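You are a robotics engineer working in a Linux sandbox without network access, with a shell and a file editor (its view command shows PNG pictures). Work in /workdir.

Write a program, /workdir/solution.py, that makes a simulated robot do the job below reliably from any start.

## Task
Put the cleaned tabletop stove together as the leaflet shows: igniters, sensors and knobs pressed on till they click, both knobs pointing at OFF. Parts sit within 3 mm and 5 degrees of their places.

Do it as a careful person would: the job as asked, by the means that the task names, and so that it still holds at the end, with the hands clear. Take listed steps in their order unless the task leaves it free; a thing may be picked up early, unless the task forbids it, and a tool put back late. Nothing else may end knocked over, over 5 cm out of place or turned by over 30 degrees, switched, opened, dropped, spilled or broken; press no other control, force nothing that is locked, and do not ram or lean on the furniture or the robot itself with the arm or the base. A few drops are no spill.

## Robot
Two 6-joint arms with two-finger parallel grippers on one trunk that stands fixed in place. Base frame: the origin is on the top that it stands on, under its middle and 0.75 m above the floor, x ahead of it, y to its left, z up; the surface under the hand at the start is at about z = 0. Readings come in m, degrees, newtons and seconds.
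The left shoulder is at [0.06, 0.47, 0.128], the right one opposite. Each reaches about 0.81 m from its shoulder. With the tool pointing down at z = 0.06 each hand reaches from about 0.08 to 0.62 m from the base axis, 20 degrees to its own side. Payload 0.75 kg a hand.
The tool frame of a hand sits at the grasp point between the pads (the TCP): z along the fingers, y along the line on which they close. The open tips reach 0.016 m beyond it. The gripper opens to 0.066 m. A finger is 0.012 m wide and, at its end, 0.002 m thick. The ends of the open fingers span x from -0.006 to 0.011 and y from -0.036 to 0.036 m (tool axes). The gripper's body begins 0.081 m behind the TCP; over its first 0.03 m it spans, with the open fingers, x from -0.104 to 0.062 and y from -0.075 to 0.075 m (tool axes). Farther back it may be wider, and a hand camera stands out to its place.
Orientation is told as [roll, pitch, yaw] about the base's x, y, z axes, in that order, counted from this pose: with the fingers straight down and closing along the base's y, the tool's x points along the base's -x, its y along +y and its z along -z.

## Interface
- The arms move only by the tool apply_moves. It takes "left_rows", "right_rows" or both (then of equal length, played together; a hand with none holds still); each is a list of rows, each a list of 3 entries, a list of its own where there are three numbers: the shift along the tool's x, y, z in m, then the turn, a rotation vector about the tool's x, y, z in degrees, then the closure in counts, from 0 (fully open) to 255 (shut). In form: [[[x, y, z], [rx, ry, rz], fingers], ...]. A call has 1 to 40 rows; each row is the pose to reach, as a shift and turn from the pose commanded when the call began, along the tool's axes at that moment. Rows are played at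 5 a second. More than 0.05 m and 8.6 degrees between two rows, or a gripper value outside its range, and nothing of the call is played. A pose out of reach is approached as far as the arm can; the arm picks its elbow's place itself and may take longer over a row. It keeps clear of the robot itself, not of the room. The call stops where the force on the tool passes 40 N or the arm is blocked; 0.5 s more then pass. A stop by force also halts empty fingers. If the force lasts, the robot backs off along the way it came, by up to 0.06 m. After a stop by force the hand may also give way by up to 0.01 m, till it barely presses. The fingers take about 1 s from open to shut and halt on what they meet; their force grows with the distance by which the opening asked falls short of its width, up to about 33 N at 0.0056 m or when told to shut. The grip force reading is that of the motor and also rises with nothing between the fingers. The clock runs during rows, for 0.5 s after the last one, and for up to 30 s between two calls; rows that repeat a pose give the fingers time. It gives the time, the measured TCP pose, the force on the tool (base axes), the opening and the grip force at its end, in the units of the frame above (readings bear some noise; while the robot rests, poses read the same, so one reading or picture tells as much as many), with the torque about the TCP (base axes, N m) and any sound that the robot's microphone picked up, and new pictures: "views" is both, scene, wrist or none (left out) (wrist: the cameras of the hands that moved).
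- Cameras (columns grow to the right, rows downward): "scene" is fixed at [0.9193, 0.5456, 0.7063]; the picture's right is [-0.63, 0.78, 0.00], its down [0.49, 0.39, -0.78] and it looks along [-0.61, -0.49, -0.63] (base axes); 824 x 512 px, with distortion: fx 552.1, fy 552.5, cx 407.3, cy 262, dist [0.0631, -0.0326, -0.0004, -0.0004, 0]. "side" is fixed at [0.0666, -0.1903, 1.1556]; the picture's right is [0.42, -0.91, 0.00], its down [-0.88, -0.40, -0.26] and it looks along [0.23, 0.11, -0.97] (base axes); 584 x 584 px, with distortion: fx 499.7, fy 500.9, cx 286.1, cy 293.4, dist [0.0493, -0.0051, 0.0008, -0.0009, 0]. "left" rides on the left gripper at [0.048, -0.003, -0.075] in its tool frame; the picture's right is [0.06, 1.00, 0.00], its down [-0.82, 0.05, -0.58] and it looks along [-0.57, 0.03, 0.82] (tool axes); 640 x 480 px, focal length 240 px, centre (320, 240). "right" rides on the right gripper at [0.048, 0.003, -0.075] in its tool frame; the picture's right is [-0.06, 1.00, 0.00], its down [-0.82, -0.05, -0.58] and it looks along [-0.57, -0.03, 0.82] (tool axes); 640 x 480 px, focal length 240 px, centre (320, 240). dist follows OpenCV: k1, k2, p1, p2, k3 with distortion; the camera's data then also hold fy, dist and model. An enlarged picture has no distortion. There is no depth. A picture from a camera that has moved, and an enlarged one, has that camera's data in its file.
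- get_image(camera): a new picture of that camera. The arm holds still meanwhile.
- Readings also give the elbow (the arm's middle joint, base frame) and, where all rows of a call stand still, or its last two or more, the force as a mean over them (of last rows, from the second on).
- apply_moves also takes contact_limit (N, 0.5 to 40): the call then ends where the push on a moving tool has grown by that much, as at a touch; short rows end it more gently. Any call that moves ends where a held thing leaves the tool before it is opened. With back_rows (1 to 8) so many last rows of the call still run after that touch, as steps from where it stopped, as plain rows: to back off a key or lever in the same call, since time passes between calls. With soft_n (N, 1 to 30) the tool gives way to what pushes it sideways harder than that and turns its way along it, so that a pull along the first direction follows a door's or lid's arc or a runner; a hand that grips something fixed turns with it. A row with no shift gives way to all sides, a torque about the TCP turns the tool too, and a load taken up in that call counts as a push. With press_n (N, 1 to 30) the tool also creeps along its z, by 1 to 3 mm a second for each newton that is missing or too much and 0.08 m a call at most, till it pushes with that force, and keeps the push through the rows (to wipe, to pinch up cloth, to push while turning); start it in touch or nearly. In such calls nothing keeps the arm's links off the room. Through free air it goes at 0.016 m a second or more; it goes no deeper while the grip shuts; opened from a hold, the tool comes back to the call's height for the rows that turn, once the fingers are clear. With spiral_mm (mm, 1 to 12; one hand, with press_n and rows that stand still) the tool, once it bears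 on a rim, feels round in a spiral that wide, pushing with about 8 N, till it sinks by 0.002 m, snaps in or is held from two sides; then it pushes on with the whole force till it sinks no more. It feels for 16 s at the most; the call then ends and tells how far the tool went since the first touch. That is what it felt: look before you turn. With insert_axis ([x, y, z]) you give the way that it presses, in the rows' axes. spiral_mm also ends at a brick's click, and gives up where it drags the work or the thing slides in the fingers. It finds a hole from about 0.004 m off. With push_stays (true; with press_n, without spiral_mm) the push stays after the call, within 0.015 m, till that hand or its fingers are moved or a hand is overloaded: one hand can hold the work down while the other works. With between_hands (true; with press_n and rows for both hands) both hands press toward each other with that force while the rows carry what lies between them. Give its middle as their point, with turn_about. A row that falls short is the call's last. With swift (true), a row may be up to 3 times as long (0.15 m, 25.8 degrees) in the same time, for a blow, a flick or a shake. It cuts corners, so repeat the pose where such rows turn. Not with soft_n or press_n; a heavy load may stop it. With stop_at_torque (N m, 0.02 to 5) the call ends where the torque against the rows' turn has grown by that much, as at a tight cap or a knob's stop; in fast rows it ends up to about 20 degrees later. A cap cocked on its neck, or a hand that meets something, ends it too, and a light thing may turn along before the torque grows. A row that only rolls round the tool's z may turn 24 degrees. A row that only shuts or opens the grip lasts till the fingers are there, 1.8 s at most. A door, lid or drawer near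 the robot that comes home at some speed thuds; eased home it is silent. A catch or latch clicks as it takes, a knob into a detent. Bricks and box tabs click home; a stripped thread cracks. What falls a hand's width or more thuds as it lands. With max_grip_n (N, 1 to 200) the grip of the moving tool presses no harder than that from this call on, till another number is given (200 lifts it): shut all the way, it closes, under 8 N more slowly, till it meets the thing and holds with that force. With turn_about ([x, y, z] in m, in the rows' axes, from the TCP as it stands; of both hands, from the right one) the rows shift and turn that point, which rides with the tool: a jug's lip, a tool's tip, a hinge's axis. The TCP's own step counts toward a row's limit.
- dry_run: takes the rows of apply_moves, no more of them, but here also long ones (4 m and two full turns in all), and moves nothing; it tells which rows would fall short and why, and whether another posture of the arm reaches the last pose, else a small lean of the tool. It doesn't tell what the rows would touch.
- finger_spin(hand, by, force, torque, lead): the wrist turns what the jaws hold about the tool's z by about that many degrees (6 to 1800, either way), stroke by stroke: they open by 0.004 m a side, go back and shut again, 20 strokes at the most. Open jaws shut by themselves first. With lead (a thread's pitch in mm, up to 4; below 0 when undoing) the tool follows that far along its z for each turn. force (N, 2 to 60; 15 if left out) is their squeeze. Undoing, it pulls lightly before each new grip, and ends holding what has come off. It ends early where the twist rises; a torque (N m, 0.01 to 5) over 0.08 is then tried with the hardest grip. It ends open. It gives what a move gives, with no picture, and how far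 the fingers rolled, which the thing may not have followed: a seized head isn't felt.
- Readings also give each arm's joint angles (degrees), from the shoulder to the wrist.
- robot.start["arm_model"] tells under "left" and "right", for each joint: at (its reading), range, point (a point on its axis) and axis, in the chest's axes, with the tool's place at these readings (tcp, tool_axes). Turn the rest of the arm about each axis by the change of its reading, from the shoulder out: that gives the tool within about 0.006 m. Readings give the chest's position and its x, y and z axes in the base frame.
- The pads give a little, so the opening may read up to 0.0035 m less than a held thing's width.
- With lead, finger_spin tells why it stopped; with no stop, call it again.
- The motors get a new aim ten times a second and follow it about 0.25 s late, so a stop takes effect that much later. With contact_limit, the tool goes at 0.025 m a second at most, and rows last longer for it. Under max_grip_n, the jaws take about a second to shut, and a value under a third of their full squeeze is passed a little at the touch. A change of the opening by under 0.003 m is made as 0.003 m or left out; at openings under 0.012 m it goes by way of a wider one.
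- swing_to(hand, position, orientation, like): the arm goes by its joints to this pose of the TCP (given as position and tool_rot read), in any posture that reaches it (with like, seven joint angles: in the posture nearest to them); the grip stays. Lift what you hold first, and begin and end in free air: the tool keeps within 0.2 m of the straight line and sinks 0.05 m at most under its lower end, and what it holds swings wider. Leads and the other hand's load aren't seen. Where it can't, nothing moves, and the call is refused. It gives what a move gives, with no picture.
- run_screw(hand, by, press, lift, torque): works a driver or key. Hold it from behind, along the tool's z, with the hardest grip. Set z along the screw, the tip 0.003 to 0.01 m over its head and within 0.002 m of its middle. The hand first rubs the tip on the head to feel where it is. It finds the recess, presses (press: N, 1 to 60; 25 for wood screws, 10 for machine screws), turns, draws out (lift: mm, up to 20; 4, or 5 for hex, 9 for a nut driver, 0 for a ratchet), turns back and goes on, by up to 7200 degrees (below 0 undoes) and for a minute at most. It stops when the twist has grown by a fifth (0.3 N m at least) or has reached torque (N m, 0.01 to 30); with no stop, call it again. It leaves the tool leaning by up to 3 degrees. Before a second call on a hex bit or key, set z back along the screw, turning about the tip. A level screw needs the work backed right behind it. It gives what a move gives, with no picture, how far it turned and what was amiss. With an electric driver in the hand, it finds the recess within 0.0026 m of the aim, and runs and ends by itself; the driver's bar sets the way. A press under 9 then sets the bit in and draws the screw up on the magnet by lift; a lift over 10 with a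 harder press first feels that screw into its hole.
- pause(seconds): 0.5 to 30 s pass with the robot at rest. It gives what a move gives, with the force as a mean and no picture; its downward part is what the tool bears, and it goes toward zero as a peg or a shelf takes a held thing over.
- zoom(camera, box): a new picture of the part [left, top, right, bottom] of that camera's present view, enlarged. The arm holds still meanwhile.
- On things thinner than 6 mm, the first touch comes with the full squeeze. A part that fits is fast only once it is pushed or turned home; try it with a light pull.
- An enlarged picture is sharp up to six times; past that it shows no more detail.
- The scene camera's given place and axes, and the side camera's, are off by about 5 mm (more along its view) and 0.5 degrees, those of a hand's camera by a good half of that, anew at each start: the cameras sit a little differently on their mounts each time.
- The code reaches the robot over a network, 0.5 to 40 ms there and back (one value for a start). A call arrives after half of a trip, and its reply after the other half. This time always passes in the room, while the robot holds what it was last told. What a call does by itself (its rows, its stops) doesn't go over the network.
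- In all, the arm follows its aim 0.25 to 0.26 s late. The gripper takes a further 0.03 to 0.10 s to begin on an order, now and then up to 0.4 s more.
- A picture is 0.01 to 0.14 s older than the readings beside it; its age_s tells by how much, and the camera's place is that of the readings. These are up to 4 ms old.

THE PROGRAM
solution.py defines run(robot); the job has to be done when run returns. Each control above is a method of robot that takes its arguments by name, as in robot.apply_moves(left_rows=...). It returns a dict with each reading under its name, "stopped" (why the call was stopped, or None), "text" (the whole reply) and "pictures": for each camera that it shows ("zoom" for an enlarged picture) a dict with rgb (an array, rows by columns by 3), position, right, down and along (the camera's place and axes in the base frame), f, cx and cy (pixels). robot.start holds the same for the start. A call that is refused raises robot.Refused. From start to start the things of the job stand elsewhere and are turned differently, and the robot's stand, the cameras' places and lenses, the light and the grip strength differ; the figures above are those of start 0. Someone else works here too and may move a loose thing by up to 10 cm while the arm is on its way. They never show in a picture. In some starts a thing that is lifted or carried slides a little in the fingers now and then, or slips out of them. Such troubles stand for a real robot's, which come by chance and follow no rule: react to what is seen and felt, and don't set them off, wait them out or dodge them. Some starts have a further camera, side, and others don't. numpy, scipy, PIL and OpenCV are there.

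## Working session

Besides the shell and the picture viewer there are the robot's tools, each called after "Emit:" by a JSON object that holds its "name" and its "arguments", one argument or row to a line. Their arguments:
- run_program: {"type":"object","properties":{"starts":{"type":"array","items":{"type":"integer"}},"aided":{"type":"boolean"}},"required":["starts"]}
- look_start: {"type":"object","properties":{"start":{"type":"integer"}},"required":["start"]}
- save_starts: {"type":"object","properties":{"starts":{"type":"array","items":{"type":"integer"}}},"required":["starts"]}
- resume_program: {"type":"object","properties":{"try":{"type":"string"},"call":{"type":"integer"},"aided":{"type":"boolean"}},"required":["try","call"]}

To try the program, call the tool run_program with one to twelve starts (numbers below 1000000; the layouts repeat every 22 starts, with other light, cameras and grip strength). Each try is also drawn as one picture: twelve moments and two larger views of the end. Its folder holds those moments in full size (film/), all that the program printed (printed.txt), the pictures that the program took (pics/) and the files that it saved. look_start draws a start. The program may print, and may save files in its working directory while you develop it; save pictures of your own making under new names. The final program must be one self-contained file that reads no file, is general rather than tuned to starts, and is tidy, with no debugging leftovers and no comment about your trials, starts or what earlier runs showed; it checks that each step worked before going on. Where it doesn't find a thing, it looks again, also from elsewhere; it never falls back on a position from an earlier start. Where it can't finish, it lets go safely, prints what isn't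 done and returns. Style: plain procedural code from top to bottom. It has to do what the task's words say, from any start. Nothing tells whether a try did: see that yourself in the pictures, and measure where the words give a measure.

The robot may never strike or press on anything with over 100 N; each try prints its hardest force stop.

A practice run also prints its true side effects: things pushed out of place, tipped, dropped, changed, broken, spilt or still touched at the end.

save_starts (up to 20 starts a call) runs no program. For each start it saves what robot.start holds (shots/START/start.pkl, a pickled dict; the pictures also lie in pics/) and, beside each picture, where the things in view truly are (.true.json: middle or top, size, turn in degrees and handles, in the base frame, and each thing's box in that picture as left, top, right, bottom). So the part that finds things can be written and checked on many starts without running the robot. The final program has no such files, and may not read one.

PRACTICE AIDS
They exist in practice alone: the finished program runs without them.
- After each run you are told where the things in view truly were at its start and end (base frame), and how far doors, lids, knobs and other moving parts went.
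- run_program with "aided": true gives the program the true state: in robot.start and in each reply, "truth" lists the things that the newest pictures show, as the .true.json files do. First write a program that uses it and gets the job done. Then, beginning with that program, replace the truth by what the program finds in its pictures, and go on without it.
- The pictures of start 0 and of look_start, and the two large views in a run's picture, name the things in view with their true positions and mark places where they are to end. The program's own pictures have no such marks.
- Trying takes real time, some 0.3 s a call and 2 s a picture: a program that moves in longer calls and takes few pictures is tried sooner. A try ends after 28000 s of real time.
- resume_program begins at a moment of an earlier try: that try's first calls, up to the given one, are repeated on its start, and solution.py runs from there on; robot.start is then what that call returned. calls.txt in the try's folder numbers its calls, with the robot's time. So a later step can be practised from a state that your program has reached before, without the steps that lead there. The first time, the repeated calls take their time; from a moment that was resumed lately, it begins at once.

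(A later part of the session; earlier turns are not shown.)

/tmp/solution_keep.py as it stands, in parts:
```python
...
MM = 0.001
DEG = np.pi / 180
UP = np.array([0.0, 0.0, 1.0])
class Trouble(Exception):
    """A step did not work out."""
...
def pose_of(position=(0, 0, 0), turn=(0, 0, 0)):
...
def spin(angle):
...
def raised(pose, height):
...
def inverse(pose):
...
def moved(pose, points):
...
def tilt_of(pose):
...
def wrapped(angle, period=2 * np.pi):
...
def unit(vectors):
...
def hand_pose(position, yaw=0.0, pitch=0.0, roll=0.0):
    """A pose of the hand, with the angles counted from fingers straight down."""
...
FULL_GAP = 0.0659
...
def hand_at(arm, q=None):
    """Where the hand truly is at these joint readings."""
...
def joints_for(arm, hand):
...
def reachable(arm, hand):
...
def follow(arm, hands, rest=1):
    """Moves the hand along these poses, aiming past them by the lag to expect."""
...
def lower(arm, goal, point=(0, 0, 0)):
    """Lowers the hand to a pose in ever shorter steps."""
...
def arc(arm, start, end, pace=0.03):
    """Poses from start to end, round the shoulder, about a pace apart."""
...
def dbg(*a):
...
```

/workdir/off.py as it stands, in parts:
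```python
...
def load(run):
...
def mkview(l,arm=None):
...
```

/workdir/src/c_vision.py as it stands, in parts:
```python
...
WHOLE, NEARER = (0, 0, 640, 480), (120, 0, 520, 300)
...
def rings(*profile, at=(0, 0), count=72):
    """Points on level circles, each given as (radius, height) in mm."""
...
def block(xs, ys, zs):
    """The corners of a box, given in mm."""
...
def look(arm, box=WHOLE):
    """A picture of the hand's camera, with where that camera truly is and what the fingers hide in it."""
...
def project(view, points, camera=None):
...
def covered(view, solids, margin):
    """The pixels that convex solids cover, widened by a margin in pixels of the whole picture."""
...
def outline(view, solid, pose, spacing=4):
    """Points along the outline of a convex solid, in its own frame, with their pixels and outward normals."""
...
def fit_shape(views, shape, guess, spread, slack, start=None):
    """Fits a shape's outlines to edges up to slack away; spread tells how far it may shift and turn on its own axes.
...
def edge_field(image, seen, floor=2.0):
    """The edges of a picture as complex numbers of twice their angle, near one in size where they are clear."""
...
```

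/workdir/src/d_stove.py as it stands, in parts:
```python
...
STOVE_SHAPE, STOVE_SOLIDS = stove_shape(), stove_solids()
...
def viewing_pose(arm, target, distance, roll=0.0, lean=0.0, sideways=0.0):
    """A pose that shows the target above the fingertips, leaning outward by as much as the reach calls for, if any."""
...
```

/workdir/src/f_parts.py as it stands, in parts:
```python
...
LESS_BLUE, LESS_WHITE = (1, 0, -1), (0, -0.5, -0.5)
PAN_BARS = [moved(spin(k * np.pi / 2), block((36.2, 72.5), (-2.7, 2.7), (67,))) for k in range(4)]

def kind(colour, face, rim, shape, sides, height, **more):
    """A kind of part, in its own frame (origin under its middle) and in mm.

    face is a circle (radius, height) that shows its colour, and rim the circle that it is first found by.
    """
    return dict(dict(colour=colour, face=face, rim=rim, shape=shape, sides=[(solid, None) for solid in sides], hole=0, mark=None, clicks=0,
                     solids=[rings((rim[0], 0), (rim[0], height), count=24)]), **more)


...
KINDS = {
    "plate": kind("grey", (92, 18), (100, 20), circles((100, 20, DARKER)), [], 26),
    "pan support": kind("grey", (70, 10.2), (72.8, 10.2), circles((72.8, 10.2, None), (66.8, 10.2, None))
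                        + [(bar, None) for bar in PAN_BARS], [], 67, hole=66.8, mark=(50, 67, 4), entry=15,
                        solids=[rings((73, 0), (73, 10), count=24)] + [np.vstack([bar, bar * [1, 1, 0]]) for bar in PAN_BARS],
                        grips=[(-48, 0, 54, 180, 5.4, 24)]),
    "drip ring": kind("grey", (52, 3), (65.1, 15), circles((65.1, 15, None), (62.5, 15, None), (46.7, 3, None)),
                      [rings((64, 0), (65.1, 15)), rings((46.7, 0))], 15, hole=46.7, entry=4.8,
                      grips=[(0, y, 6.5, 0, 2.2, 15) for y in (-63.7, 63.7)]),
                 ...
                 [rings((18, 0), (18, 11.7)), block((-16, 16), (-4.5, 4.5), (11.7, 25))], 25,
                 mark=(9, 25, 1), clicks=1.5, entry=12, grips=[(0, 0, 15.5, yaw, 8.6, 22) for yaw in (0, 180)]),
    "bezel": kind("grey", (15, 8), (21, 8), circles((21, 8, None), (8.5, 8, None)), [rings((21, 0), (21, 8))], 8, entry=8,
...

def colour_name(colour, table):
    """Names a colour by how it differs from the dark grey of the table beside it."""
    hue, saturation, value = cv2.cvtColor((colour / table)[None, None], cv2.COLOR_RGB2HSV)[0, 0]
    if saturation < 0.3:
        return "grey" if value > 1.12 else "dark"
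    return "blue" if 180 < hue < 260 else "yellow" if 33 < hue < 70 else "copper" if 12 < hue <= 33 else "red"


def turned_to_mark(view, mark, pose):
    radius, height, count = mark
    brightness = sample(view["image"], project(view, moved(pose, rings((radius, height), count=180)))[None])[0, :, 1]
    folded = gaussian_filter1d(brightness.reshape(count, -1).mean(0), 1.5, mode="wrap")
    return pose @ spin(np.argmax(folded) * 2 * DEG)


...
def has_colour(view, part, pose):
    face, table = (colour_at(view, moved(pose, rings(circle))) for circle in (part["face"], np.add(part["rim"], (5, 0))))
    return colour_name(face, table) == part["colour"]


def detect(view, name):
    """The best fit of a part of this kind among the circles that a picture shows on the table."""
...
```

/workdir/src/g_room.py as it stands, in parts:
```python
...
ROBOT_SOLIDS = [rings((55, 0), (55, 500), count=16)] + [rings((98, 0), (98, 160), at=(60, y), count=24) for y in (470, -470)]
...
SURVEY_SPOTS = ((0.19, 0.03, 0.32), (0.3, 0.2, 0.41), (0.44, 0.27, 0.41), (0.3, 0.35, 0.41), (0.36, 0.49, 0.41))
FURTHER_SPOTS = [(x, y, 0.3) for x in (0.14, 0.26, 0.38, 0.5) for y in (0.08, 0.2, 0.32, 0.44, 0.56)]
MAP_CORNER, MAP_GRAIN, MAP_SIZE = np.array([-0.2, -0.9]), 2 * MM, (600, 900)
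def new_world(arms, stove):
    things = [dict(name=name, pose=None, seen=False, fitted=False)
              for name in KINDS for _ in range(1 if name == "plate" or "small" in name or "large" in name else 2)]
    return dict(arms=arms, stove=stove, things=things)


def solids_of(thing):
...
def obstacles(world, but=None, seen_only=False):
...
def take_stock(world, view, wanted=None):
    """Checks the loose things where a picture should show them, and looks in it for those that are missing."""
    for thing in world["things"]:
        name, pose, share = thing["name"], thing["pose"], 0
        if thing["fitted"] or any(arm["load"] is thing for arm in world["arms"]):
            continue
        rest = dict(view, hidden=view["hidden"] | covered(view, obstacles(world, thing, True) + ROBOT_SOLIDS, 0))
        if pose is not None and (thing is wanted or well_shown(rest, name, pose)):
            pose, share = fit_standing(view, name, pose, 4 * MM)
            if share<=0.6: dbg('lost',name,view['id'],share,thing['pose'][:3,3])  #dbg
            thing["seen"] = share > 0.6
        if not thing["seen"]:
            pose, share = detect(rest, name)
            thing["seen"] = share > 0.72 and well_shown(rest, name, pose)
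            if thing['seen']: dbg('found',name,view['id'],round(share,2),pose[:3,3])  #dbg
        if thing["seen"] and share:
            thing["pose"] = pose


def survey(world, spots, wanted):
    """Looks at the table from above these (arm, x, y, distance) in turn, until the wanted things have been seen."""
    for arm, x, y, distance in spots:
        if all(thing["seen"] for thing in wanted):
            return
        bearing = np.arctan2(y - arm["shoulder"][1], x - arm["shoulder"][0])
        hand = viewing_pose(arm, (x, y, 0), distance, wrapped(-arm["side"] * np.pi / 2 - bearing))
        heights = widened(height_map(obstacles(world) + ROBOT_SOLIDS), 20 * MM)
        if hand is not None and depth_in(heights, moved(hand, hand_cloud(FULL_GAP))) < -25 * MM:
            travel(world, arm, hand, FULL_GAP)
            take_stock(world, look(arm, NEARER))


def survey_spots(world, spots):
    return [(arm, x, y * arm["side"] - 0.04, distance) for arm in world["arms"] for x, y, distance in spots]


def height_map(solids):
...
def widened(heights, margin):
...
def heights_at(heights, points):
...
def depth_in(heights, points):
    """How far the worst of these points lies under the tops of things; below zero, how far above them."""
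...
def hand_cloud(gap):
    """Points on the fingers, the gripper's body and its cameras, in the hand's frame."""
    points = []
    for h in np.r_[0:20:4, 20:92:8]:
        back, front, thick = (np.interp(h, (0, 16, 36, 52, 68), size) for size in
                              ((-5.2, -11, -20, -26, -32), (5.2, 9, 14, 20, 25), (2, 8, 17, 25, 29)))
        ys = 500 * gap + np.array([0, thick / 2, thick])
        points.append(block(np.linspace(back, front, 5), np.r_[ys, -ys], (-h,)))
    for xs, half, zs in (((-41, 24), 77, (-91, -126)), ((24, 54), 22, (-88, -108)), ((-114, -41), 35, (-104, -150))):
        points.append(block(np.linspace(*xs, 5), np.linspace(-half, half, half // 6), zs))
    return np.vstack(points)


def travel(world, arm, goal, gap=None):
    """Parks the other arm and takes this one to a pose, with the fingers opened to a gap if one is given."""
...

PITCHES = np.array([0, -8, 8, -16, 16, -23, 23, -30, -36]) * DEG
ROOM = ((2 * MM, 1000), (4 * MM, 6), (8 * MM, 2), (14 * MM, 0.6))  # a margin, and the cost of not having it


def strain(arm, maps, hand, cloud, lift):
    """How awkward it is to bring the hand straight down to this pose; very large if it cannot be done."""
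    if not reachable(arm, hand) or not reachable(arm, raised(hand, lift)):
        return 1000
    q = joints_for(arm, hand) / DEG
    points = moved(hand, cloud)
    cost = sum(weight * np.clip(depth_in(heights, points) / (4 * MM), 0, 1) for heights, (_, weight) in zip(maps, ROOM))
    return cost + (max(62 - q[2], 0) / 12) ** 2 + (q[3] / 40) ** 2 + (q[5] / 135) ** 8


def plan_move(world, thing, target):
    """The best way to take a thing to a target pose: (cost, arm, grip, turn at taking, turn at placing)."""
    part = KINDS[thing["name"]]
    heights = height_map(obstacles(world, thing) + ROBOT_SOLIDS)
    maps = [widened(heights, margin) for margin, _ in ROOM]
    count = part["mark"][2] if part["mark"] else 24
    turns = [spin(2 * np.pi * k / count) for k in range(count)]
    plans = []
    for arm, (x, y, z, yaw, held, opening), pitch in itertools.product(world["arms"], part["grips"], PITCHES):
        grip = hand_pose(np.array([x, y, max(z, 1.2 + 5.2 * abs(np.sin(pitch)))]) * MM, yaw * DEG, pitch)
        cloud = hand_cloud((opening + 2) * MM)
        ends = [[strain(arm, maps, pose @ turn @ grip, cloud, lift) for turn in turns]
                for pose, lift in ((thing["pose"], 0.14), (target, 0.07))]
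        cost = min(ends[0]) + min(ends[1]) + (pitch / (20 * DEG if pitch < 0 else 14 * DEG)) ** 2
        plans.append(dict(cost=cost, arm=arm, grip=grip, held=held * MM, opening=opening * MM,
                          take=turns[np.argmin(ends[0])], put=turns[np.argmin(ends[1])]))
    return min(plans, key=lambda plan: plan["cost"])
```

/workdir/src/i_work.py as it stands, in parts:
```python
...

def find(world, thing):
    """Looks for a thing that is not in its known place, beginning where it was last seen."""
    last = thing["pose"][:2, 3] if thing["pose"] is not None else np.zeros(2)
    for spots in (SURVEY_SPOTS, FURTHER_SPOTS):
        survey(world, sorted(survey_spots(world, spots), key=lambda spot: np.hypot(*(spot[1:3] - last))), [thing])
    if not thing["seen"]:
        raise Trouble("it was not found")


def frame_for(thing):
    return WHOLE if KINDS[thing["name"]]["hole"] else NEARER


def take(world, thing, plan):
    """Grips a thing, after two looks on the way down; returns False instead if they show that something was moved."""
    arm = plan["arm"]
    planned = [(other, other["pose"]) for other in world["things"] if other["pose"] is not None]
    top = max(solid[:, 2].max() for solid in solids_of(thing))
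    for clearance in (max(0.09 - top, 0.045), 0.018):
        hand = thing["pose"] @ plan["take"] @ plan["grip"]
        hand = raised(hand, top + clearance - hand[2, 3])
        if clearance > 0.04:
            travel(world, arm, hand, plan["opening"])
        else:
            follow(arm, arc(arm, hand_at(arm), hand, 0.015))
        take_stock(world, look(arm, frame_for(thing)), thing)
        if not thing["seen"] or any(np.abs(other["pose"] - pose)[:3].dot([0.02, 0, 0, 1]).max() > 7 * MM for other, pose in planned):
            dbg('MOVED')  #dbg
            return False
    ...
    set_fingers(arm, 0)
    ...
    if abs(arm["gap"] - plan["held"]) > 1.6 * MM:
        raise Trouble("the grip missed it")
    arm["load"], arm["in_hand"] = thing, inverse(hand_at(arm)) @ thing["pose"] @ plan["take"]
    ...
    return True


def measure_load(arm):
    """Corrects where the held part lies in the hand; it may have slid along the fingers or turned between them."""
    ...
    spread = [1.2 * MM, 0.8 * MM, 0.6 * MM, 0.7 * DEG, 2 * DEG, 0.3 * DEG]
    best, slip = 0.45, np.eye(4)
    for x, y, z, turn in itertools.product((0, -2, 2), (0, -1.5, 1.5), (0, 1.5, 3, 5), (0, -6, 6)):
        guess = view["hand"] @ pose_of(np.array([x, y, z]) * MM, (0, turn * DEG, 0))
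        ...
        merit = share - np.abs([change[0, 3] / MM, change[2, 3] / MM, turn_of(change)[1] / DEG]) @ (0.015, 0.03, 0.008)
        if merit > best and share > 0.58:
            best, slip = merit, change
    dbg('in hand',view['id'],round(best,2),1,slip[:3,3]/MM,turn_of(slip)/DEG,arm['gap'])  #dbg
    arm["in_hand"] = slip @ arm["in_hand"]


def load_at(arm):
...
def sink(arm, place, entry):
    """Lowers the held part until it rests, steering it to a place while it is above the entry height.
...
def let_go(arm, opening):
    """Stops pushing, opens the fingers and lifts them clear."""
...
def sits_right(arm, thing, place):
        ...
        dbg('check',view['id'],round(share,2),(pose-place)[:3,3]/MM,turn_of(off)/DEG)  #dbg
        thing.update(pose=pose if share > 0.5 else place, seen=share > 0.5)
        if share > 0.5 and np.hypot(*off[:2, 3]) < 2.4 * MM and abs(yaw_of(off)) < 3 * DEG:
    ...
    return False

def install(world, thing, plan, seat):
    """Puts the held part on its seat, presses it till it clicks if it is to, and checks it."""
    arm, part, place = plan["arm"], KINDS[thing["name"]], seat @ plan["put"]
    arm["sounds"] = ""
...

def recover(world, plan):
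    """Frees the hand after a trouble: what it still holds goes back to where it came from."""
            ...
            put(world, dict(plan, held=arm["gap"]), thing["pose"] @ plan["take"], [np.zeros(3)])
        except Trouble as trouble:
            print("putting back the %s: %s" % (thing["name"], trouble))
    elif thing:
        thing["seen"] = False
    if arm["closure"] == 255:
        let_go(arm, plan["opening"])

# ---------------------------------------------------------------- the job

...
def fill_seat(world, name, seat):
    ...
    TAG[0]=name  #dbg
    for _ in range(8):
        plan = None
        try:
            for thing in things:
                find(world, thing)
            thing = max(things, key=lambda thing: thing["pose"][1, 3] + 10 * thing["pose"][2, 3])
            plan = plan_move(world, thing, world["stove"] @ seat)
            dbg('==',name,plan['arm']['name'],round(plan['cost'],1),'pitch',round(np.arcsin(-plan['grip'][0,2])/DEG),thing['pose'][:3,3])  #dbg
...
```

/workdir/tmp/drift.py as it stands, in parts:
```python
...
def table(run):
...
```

View /workdir/tmp/a.png

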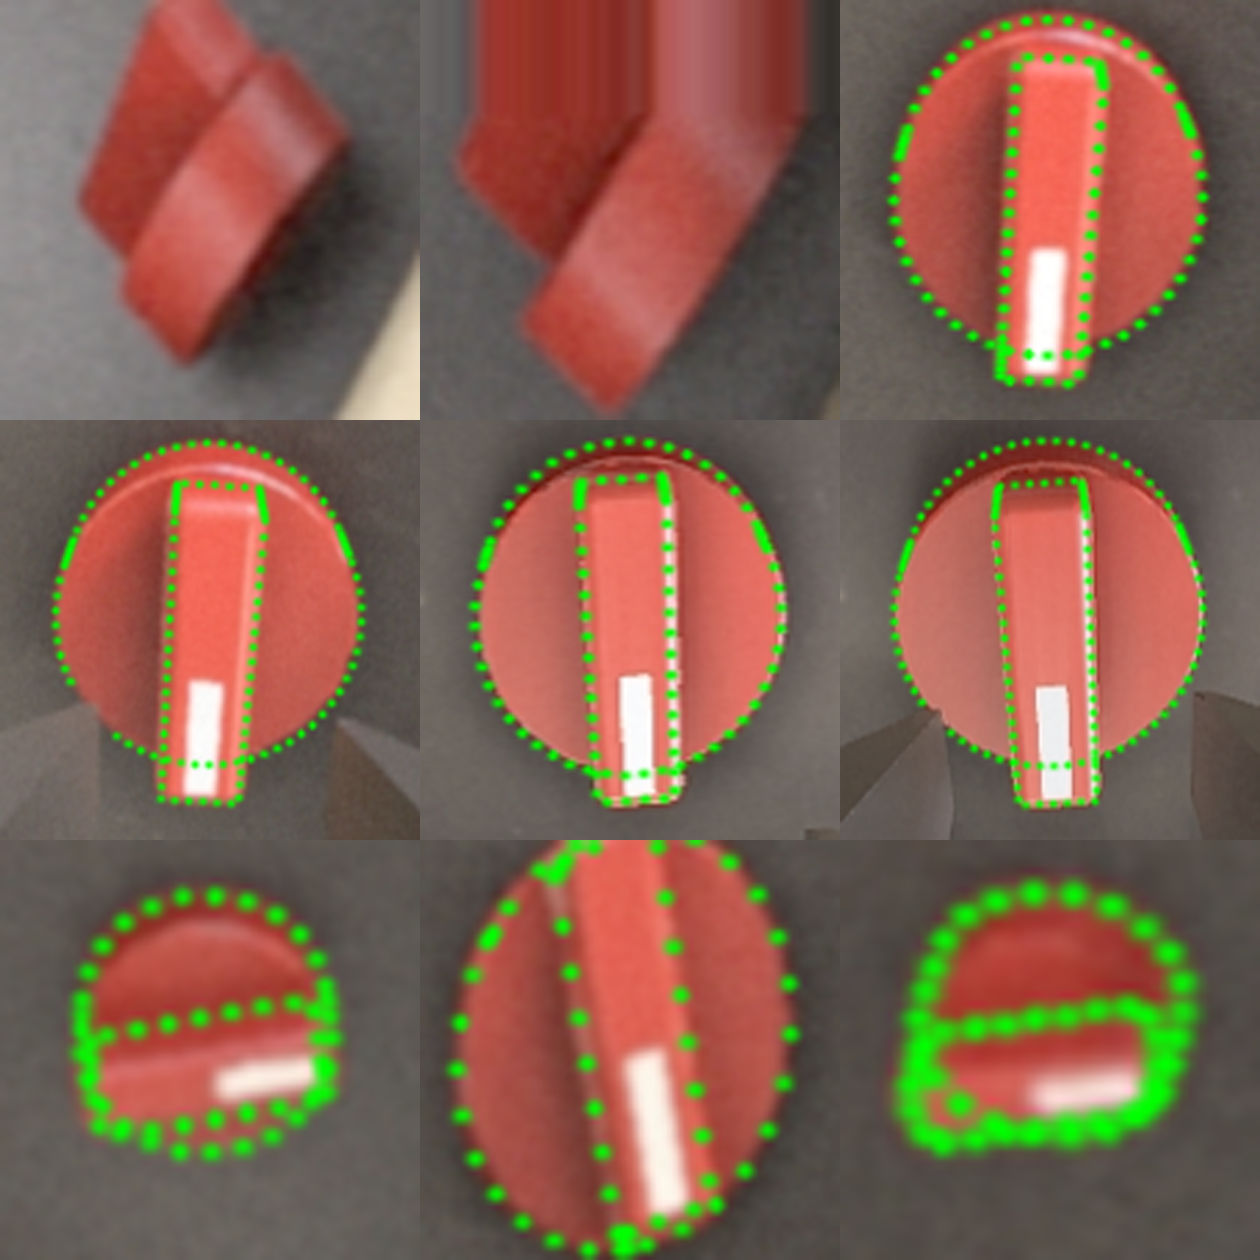

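```bash
cd /workdir && cat > src/h_fallen.py <<'EOF'
# ---------------------------------------------------------------- parts that are not where they should be

LEANS = ((-20, 0), (10, 18), (10, -18))  # the hand's lean and sideways lean for three looks at a spot, in degrees


def shape_facing(part, pose, view):
    """The outlines that a part in any pose shows to a camera."""
    facing = pose[:3, 2] @ unit(view["camera"][:3, 3] - pose[:3, 3])
    return part["sides"][:1] + (part["shape"] if facing > 0.3 else part["sides"][1:])


def resting(part, pose):
    """A part, turned as in this pose, with its middle over the origin and its lowest point at height zero."""
    points = moved(pose, np.vstack([solid for solid, _ in part["sides"]]))
    return pose_of((*-points.mean(0)[:2], -points[:, 2].min())) @ pose


def ways_to_lie(part):
    return [resting(part, spin(azimuth) @ pose_of(turn=(0, tilt, 0)) @ spin(turn * DEG))
            for tilt in np.arange(0, part["topples"] + 1, 15) * DEG
            for azimuth in np.linspace(0, 2 * np.pi, 1 + int(23 * np.sin(tilt)), endpoint=False)
            for turn in part["turns"]]


def focused(world, view, thing, spot):
    """A view in which edges are left only near the part's colour, and not on the other parts of its shape."""
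    part, image = KINDS[thing["name"]], view["image"]
    scale = MM * view["f"] / np.linalg.norm(view["camera"][:3, 3] - spot)
    twins = [solid for other in world["things"] if other is not thing and other["seen"]
             and KINDS[other["name"]]["rim"] == part["rim"] for solid in solids_of(other)]
    likely = coloured(cv2.blur(image, (3, 3)), np.median(image[view["hidden"]], axis=0), part["colour"])
    likely = cv2.GaussianBlur((likely & ~covered(view, twins, 3)).astype(np.float32), (0, 0), 1.5 * scale + 1)
    weight = np.clip(5 * likely, 0, 1)[..., None]
    image = weight * image + (1 - weight) * cv2.GaussianBlur(image, (0, 0), 6 * scale)
    field = edge_field(image, ~view["hidden"])
    return dict(view, image=image, field=cv2.GaussianBlur(np.dstack([field.real, field.imag]).astype(np.float32), (0, 0), 1.8 * scale))


def edge_scores(view, shape, pose, shifts):
    """For each shift of a shape from this pose, how well its outline runs along the edges of a picture."""
    points, _, normals = (np.concatenate(column) for column in zip(*[outline(view, solid, pose) for solid, _ in shape]))
    few = slice(None, None, 1 + len(points) // 64)
    pixels = project(view, shifts[:, None] + moved(pose, points[few])).astype(np.float32)
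    field = cv2.remap(view["field"], pixels, None, cv2.INTER_NEAREST)
    twice = (normals[few, 1] + 1j * normals[few, 0]) ** 2
    return (field[..., 0] @ twice.real + field[..., 1] @ twice.imag) / len(twice)


def detect_fallen(world, views, thing, spot, reach):
    """The best fit of a part in any pose within reach of a spot, on the table or on the stove, and how good it is."""
    part, views = KINDS[thing["name"]], [focused(world, view, thing, spot) for view in views]
    floor = height_map([moved(world["stove"], STOVE_SOLIDS[0])])
    steps = np.arange(-reach, reach, max(reach / 20, 3 * MM)) / MM
    places = block(steps, steps, (0, 10, 20, 34)) + spot * [1, 1, 0]
    places[:, 2] += heights_at(floor, places)
    guesses = []
    for lie in ways_to_lie(part):
        pose = pose_of(spot) @ lie
        scores = sum(edge_scores(view, shape_facing(part, pose, view), pose, places - spot) for view in views)
        guesses.append((scores.max(), pose_of(places[scores.argmax()]) @ lie))
    fits = []
    for _, pose in sorted(guesses, key=lambda guess: -guess[0])[:30]:
        for slack in (5 * MM, 2 * MM):
            spread = [slack] * 3 + [12 * DEG] * 2 + [10 * DEG if part["mark"] else 1e-6]
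            pose, share = fit_shape(views, shape_facing(part, pose, views[0]), pose, spread, slack)
        depth = depth_in(floor, moved(pose, np.vstack([solid for solid, _ in part["sides"]])))
        fits.append((pose, share - 0.02 * max(depth / MM - 4, 0) - 0.002 * max(-depth / MM, 0)))
    return sorted(fits, key=lambda fit: -fit[1]) if RAW else max(fits, key=lambda fit: fit[1])  #dbg
    return max(fits, key=lambda fit: fit[1])
RAW=False  #dbg


def look_closely(world, arm, thing, spot):
    """Searches round a spot for a thing in any pose: first from afar, then from near its likeliest place."""
    part = KINDS[thing["name"]]
    size = part["rim"][0] * MM
    for distance, reach in ((0.24 + size, 0.07 + size / 2), (0.16 + 1.3 * size, 0.02)):
        views = [look_at(world, arm, spot, distance, lean * DEG, sideways * DEG) for lean, sideways in LEANS]
        views = [view for view in views if view]
        pose, merit = detect_fallen(world, views, thing, spot, reach) if len(views) > 1 else (None, 0)
        dbg('closely',thing['name'],[v['id'] for v in views],spot,round(reach,3),round(merit,2),*([] if pose is None else [pose[:3,3],round(tilt_of(pose)/DEG)]))  #dbg
        if merit < 0.35:
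            return
        spot = moved(pose, part["sides"][0][0].mean(0))
    if merit > 0.55:
        if part["topples"] > 90:
            pose = pose_of(pose[:3, 3]) @ spin(np.arctan2(pose[1, 2], pose[0, 2])) @ pose_of(turn=(0, tilt_of(pose), 0))
        thing.update(pose=pose, seen=True, fallen=True)
        if tilt_of(pose) < 10 * DEG and abs(pose[2, 3]) < 6 * MM:
            standing, share = detect(dict(views[0], hidden=~covered(views[0], solids_of(thing), 12)), thing["name"])
            if share > 0.6:
                thing.update(pose=standing, fallen=False)


def find(world, thing):
    """Looks for a thing that is not in its known place, beginning where it was last seen."""
    last = thing["pose"][:3, 3] if thing["pose"] is not None else np.array([0.3, 0, 0])
    spots = [(arm, last[0], last[1], 0.33) for arm in world["arms"]] + survey_spots(world, FURTHER_SPOTS)
    spots.sort(key=lambda spot: np.hypot(*(spot[1:3] - last[:2])) + 0.01 * np.hypot(*(spot[1:3] - spot[0]["shoulder"][:2])))
    if not thing["fallen"]:
        survey(world, spots, [thing])
    for arm, x, y, _ in spots:
        if not thing["seen"]:
            look_closely(world, arm, thing, np.array([x, y, 0.03]))
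    if not thing["seen"]:
        raise Trouble("it was not found")
EOF
python3 - <<'EOF'
def sub(f,a,b,n=1):
    s=open(f).read(); assert s.count(a)==n,(f,a,s.count(a)); open(f,'w').write(s.replace(a,b))
P='/workdir/src/f_parts.py'
sub(P,'hole=0, mark=None, clicks=0,','hole=0, mark=None, clicks=0,\n                     topples=180, turns=[0], loose_grips=more.get("grips"),')
sub(P,'for bar in PAN_BARS], [], 67, hole','for bar in PAN_BARS], [rings((72.8, 0), (72.8, 10.2))], 67, topples=60, turns=range(0, 90, 15),\n                        hole')
sub(P,'clicks=1.5, entry=12, grips','clicks=1.5, entry=12, turns=range(0, 180, 45), loose_grips=[(0, 0, 4, 0, 35.5, 50)],\n                 grips')
s=open(P).read(); a=s.index('def colour_name'); b=s.index('def turned_to_mark')
s=s[:a]+'''def coloured(colours, grey, name):
    """Which of these colours go by that name, judged against something dark grey in the same light."""
    hue, saturation, value = cv2.split(cv2.cvtColor(np.atleast_2d(colours / grey).reshape(-1, 1, 3), cv2.COLOR_RGB2HSV))
    middle, width = HUES[name]
    fits = (saturation < 0.3) & (value > 1.12) if name == "grey" else (saturation > 0.3) & (abs(wrapped(hue - middle, 360)) < width)
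    return fits.reshape(colours.shape[:-1])


'''+s[b:]
s=s.replace('''return colour_name(face, table) == part["colour"]''','''return coloured(face, table, part["colour"])''')
s=s.replace('PAN_BARS = [','HUES = {"grey": (0, 180), "blue": (220, 40), "yellow": (51.5, 18.5), "copper": (22.5, 10.5), "red": (336, 36)}\nPAN_BARS = [')
open(P,'w').write(s)

R='/workdir/src/g_room.py'
sub(R,'seen=False, fitted=False)','seen=False, fallen=False, fitted=False)')
sub(R,'if thing["fitted"] or any(','if thing["fitted"] or thing["fallen"] or any(')
s=open(R).read(); a=s.index('def survey(world'); b=s.index('def survey_spots')
s=s[:a]+'''def look_at(world, arm, spot, distance, lean=0.0, sideways=0.0):
    """A picture of a spot from above, or None if the hand has no room there."""
    bearing = np.arctan2(spot[1] - arm["shoulder"][1], spot[0] - arm["shoulder"][0])
    hand = viewing_pose(arm, spot, distance, wrapped(-arm["side"] * np.pi / 2 - bearing), lean, sideways)
    heights = widened(height_map(obstacles(world) + ROBOT_SOLIDS), 20 * MM)
    if hand is None or depth_in(heights, moved(hand, hand_cloud(FULL_GAP))) > -25 * MM:
        return None
    travel(world, arm, hand, FULL_GAP)
    return look(arm, NEARER)


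def survey(world, spots, wanted):
    """Looks at the table from above these (arm, x, y, distance) in turn, until the wanted things have been seen."""
    for arm, x, y, distance in spots:
        view = not all(thing["seen"] for thing in wanted) and look_at(world, arm, (x, y, 0), distance)
        if view:
            take_stock(world, view)


'''+s[b:]
s=s.replace('for x in (0.14, 0.26, 0.38, 0.5) for','for x in (0.14, 0.26, 0.38, 0.5, 0.62) for')
s=s.replace('((-114, -41), 35, (-104, -150))):','((-114, -41), 35, (-104, -150)),\n                         ((-45, 40), 40, (-170, -215, -255))):')
a=s.index('PITCHES = ')
s=s[:a]+'''PITCHES = np.array([0, -8, 8, -16, 16, -23, 23, -30, -36]) * DEG
ROOM = ((2 * MM, 1000), (4 * MM, 6), (8 * MM, 2), (14 * MM, 0.6))  # a margin, and the cost of not having it


def strain(arm, maps, hand, cloud, lift):
    """How awkward it is to bring the hand straight down to this pose; very large if it cannot be done."""
    if hand[2, 2] > -0.3 or not reachable(arm, hand) or not reachable(arm, raised(hand, lift)):
        return 1000
    q = joints_for(arm, hand) / DEG
    pitch, roll = np.arcsin(hand[2, :2]) / DEG
    points = moved(hand, cloud)
    cost = sum(weight * np.clip(depth_in(heights, points) / (4 * MM), 0, 1) for heights, (_, weight) in zip(maps, ROOM))
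    cost += 0.5 * (pitch / (20 if pitch < 0 else 14)) ** 2 + (roll / 6) ** 2
    return cost + (max(62 - q[2], 0) / 12) ** 2 + (q[3] / 40) ** 2 + (q[5] / 135) ** 8


def turns_of(count):
    return [spin(2 * np.pi * k / count) for k in range(count)]


def best_plan(world, thing, grips, pitches, turns, targets):
    """The least awkward arm, grip and turn with which to take a thing to one of the (cost, pose) that targets(pitch) gives."""
    heights = height_map(obstacles(world, thing) + ROBOT_SOLIDS)
    maps = [widened(heights, margin) for margin, _ in ROOM]
    plans = [dict(cost=1000)]
    for arm, (x, y, z, yaw, held, opening), pitch in itertools.product(world["arms"], grips, pitches):
        z = max(z, 1.2 + 5.2 * abs(np.sin(pitch)))
        grip = hand_pose(np.array([x, y, z]) * MM, yaw * DEG, pitch) @ pose_of(2.5 * MM * (1 - np.cos(pitch)) * UP)
        cloud = hand_cloud((opening + 2) * MM)
        costs = [strain(arm, maps, thing["pose"] @ turn @ grip, cloud, 0.14) for turn in turns]
        if min(costs) < 100:
            cost, place = min(((cost + strain(arm, maps, pose @ grip, cloud, 0.07), pose)
                               for cost, pose in targets(pitch * np.cos(yaw * DEG))), key=lambda end: end[0])
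            plans.append(dict(cost=cost + min(costs), arm=arm, grip=grip, held=held * MM, opening=opening * MM,
                              turn=turns[np.argmin(costs)], place=place))
    return min(plans, key=lambda plan: plan["cost"])


def plan_fitting(world, thing, seat):
    """How to take a part that stands on the table straight to its seat."""
    part = KINDS[thing["name"]]
    turns = turns_of(part["mark"][2] if part["mark"] else 24)
    return best_plan(world, thing, part["grips"], PITCHES, turns, lambda pitch: [(0, seat @ turn) for turn in turns])


def free_spots(world, thing, seat):
    """The roomiest places on the table, with the cost of fitting a part from there."""
    free = height_map(obstacles(world, thing) + ROBOT_SOLIDS) == 0
    spots = block(range(150, 521, 10), range(-550, 451, 10), (0,))
    room = heights_at(cv2.distanceTransform(free.astype(np.uint8), cv2.DIST_L2, 5), spots) * MAP_GRAIN
    room -= KINDS[thing["name"]]["rim"][0] * MM
    chosen = []
    while len(chosen) < 8 and room.max() > 10 * MM:
        pose = pose_of(spots[room.argmax()])
        chosen.append(((0.05 / room.max()) ** 2 + plan_fitting(world, dict(thing, pose=pose), seat)["cost"] / 2, pose))
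        room[np.linalg.norm(spots - pose[:3, 3], axis=1) < 0.1] = 0
    return chosen


def plan_aside(world, thing, seat):
    """How to take a part as it lies and set it on a free spot, as nearly upright as the hand's pitch allows."""
    def targets(pitch):
        for limit in (38 * DEG, -55 * DEG, -68 * DEG):
            tilt = wrapped(limit - pitch) if not -68 * DEG < pitch < 38 * DEG else 0
            for (cost, spot), turn in itertools.product(spots, turns_of(12)):
                yield cost + (tilt / (20 * DEG)) ** 2, spot @ turn @ resting(part, pose_of(turn=(0, tilt, 0)))

    part, spots = KINDS[thing["name"]], free_spots(world, thing, seat)
    turns = turns_of(24 if part["topples"] > 90 else part["mark"][2])
    return best_plan(world, thing, part["loose_grips"], np.arange(-176, 180, 8) * DEG, turns, targets)
'''
open(R,'w').write(s)

W='/workdir/src/i_work.py'
s=open(W).read(); a=s.index('def find(world'); b=s.index('def frame_for'); s=s[:a]+s[b:]
s=s.replace('plan["take"]','plan["turn"]')
s=s.replace('''    arm, part, place = plan["arm"], KINDS[thing["name"]], seat @ plan["put"]''','''    arm, part, place = plan["arm"], KINDS[thing["name"]], plan["place"]''').replace('def install(world, thing, plan, seat)','def install(world, thing, plan)')
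a=s.index('def recover'); b=s.index('# ---------------------------------------------------------------- the job')
s=s[:a]+'''def set_down(world, plan, place):
    """Puts the held part on the table, feeling for it since the part may hang lower than thought."""
    arm = plan["arm"]
    hand = place @ inverse(arm["in_hand"])
    travel(world, arm, raised(hand, 0.1))
    lower(arm, raised(hand, 0.04), arm["in_hand"][:3, 3])
    sink(arm, place, 0.035)
    arm["load"].update(pose=load_at(arm), seen=False, fallen=True)
    let_go(arm, plan["opening"])


def recover(world, plan):
    """Frees the hand after a trouble; what it still holds goes back on the table."""
    arm, thing = plan["arm"], plan["arm"]["load"]
    if thing and arm["gap"] > plan["held"] / 2:
        try:
            follow(arm, arc(arm, hand_at(arm), raised(hand_at(arm), 0.05)))
            set_down(world, plan, plan["place"] if thing["fallen"] else thing["pose"] @ plan["turn"])
        except Trouble as trouble:
            print("putting back the %s: %s" % (thing["name"], trouble))
    if arm["load"]:
        thing.update(pose=load_at(arm), seen=False, fallen=True)
    if arm["closure"] == 255:
        let_go(arm, plan["opening"])


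'''+s[b:]
a=s.index('            plan = plan_move('); b=s.index('        except Trouble as trouble:\n            print("%s: %s" % (name')
s=s[:a]+'''            plan = plan_fitting(world, thing, world["stove"] @ seat)
            direct = plan["cost"] < 40 and not thing["fallen"]
            if not direct:
                plan = plan_aside(world, thing, world["stove"] @ seat)
            if plan["cost"] > 200:
                plan = None
                raise Trouble("there is no room to grip it")
            dbg('==' if direct else '=aside=',name,plan['arm']['name'],round(plan['cost'],1),'pitch',round(np.arctan2(-plan['grip'][0,2],-plan['grip'][2,2])/DEG),thing['pose'][:3,3],*([] if direct else ['to',plan['place'][:3,3],'tilt',round(tilt_of(plan['place'])/DEG)]))  #dbg
            if not take(world, thing, plan):
                continue
            if direct:
                return install(world, thing, plan)
            set_down(world, plan, plan["place"])
'''+s[b:]
s=s.replace('for _ in range(8):\n        plan = None','for _ in range(10):\n        plan = None')
s=s.replace('''        raise Trouble("the grip missed it")''','''        thing["seen"] = False
        raise Trouble("the grip missed it")''')
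s=s.replace('''thing.update(pose=pose if share > 0.5 else place, seen=share > 0.5)''','''thing.update(pose=pose if share > 0.5 else place, seen=share > 0.5, fallen=share <= 0.5)''')
open(W,'w').write(s)
EOF
./mk.sh; grep -n "plan_move\|colour_name" src/*.py tmp/pl.py
```

```text
src/exp6.py:28:            thing=max(things,key=lambda t:t['pose'][1,3]); plan=plan_move(world,thing,seat); arm=plan['arm']
tmp/pl.py:22:            p=plan_move(W,t,pose_of((.42,0,.06)) if t['name'] not in('knob','bezel') else pose_of((.3,0.0,.06)))
```

```bash
cd /workdir && python3 - <<'EOF'
def sub(f,a,b,n=1):
    s=open(f).read(); assert s.count(a)==n,(f,a,s.count(a)); open(f,'w').write(s.replace(a,b))
P='/workdir/src/f_parts.py'; R='/workdir/src/g_room.py'; H='/workdir/src/h_fallen.py'; W='/workdir/src/i_work.py'
sub(P,'(-48, 0, 54, 180, 5.4, 24)','(48, 0, 54, 0, 5.4, 24)')
sub(P,'topples=180, turns=[0],','topples=180, round=True, turns=[0],')
sub(P,'topples=60, turns','topples=60, round=False, turns')
sub(P,'15, hole=46.7,','15, topples=60, hole=46.7,')
sub(R,'targets(pitch * np.cos(yaw * DEG))','targets(pitch)')
sub(R,'pose_of(2.5 * MM * (1','pose_of(3 * MM * (1')
sub(R,'''    turns = turns_of(24 if part["topples"] > 90 else part["mark"][2])
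    return best_plan(world, thing, part["loose_grips"], np.arange(-176, 180, 8) * DEG, turns, targets)''','''    pitches = np.arange(4 - part["topples"], part["topples"], 8) * DEG
    return best_plan(world, thing, part["loose_grips"], pitches, turns_of(24 if part["round"] else part["mark"][2]), targets)''')
sub(R,'''    free = height_map(obstacles(world, thing) + ROBOT_SOLIDS) == 0
''','''    world = dict(world, things=[other for other in world["things"] if other is not thing])
    free = height_map(obstacles(world) + ROBOT_SOLIDS) == 0
''')
sub(H,'if part["topples"] > 90:','if part["round"]:')
sub(H,'''    if not thing["seen"]:
        raise Trouble("it was not found")
''','''    return thing["seen"]


def mislay(thing, pose):
    """Notes that a thing may lie in any way somewhere under this pose."""
    thing.update(pose=pose_of(pose[:3, 3] * [1, 1, 0]), seen=False, fallen=True)
''')
sub(H,'beginning where it was last seen."""','beginning where it was last seen; tells if it was found."""')
sub(W,'''    arm["load"].update(pose=load_at(arm), seen=False, fallen=True)''','''    mislay(arm["load"], load_at(arm))''')
sub(W,'''        thing.update(pose=load_at(arm), seen=False, fallen=True)''','''        mislay(thing, load_at(arm))''')
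sub(W,'''        thing["seen"] = False
        raise Trouble("the grip missed it")''','''        mislay(thing, thing["pose"])
        raise Trouble("the grip missed it")''')
sub(W,'''            for thing in things:
                find(world, thing)
''','''            if not all(find(world, thing) for thing in things):
                break
''')
sub(W,'raised(hand, 0.1))','raised(hand, 0.07))')
sub(W,'''    best, slip = 0.45, np.eye(4)
''','''    best, slip, most = 0.45, np.eye(4), 0
''')
sub(W,'''        if merit > best and''','''        most = max(most, share)
        if merit > best and''')
sub(W,'''round(best,2),1,''','''round(best,2),round(most,2),''')
sub(W,'''    arm["in_hand"] = slip @ arm["in_hand"]
''','''    arm["in_hand"] = slip @ arm["in_hand"]
    return most
''')
EOF
cat > tmp/nf.py <<'EOF'
import sys; sys.path.insert(0,'/workdir')
import off
from off import *
def run1(r,i,turn=0):
    L=load(r); l=L['views'][i]; v=mkview(l); v['id']=i; arm=v['arm']; arm['load']=dict(name=l['load']); arm['in_hand']=pose_of(turn=(0,turn*DEG,0))@arm['in_hand']
    off.look=lambda a,b: v
    return round(measure_load(arm),2),l['load']
for r,i in (('022_start45',38),('022_start45',46),('022_start46',26),('022_start50',34),('022_start53',43),('022_start60',50),('022_start61',47),('023_start66',52),('023_start71',47)): print(r,i,run1(r,i))
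for r,i in (('023_start66',83),('023_start66',87),('023_start72',75),('023_start77',81)): print(r,i,[run1(r,i,t)[0] for t in (0,10,14,20,30,50)])
EOF
python3 tmp/nf.py
```

```text
022_start45 38 (np.float64(0.71), 'igniter')
022_start45 46 (np.float64(0.42), 'drip ring')
022_start46 26 (np.float64(0.84), 'flame sensor')
022_start50 34 (np.float64(0.88), 'igniter')
022_start53 43 (np.float64(0.62), 'drip ring')
022_start60 50 (np.float64(0.55), 'drip ring')
022_start61 47 (np.float64(0.78), 'drip ring')
023_start66 52 (np.float64(0.52), 'drip ring')
023_start71 47 (np.float64(0.5), 'drip ring')
023_start66 83 [np.float64(0.8), np.float64(0.61), np.float64(0.35), np.float64(0.34), np.float64(0.36), np.float64(0.29)]
023_start66 87 [np.float64(0.8), np.float64(0.59), np.float64(0.46), np.float64(0.28), np.float64(0.3), np.float64(0.35)]
023_start72 75 [np.float64(0.73), np.float64(0.78), np.float64(0.45), np.float64(0.36), np.float64(0.33), np.float64(0.25)]
023_start77 81 [np.float64(0.86), np.float64(0.64), np.float64(0.5), np.float64(0.32), np.float64(0.32), np.float64(0.35)]
```

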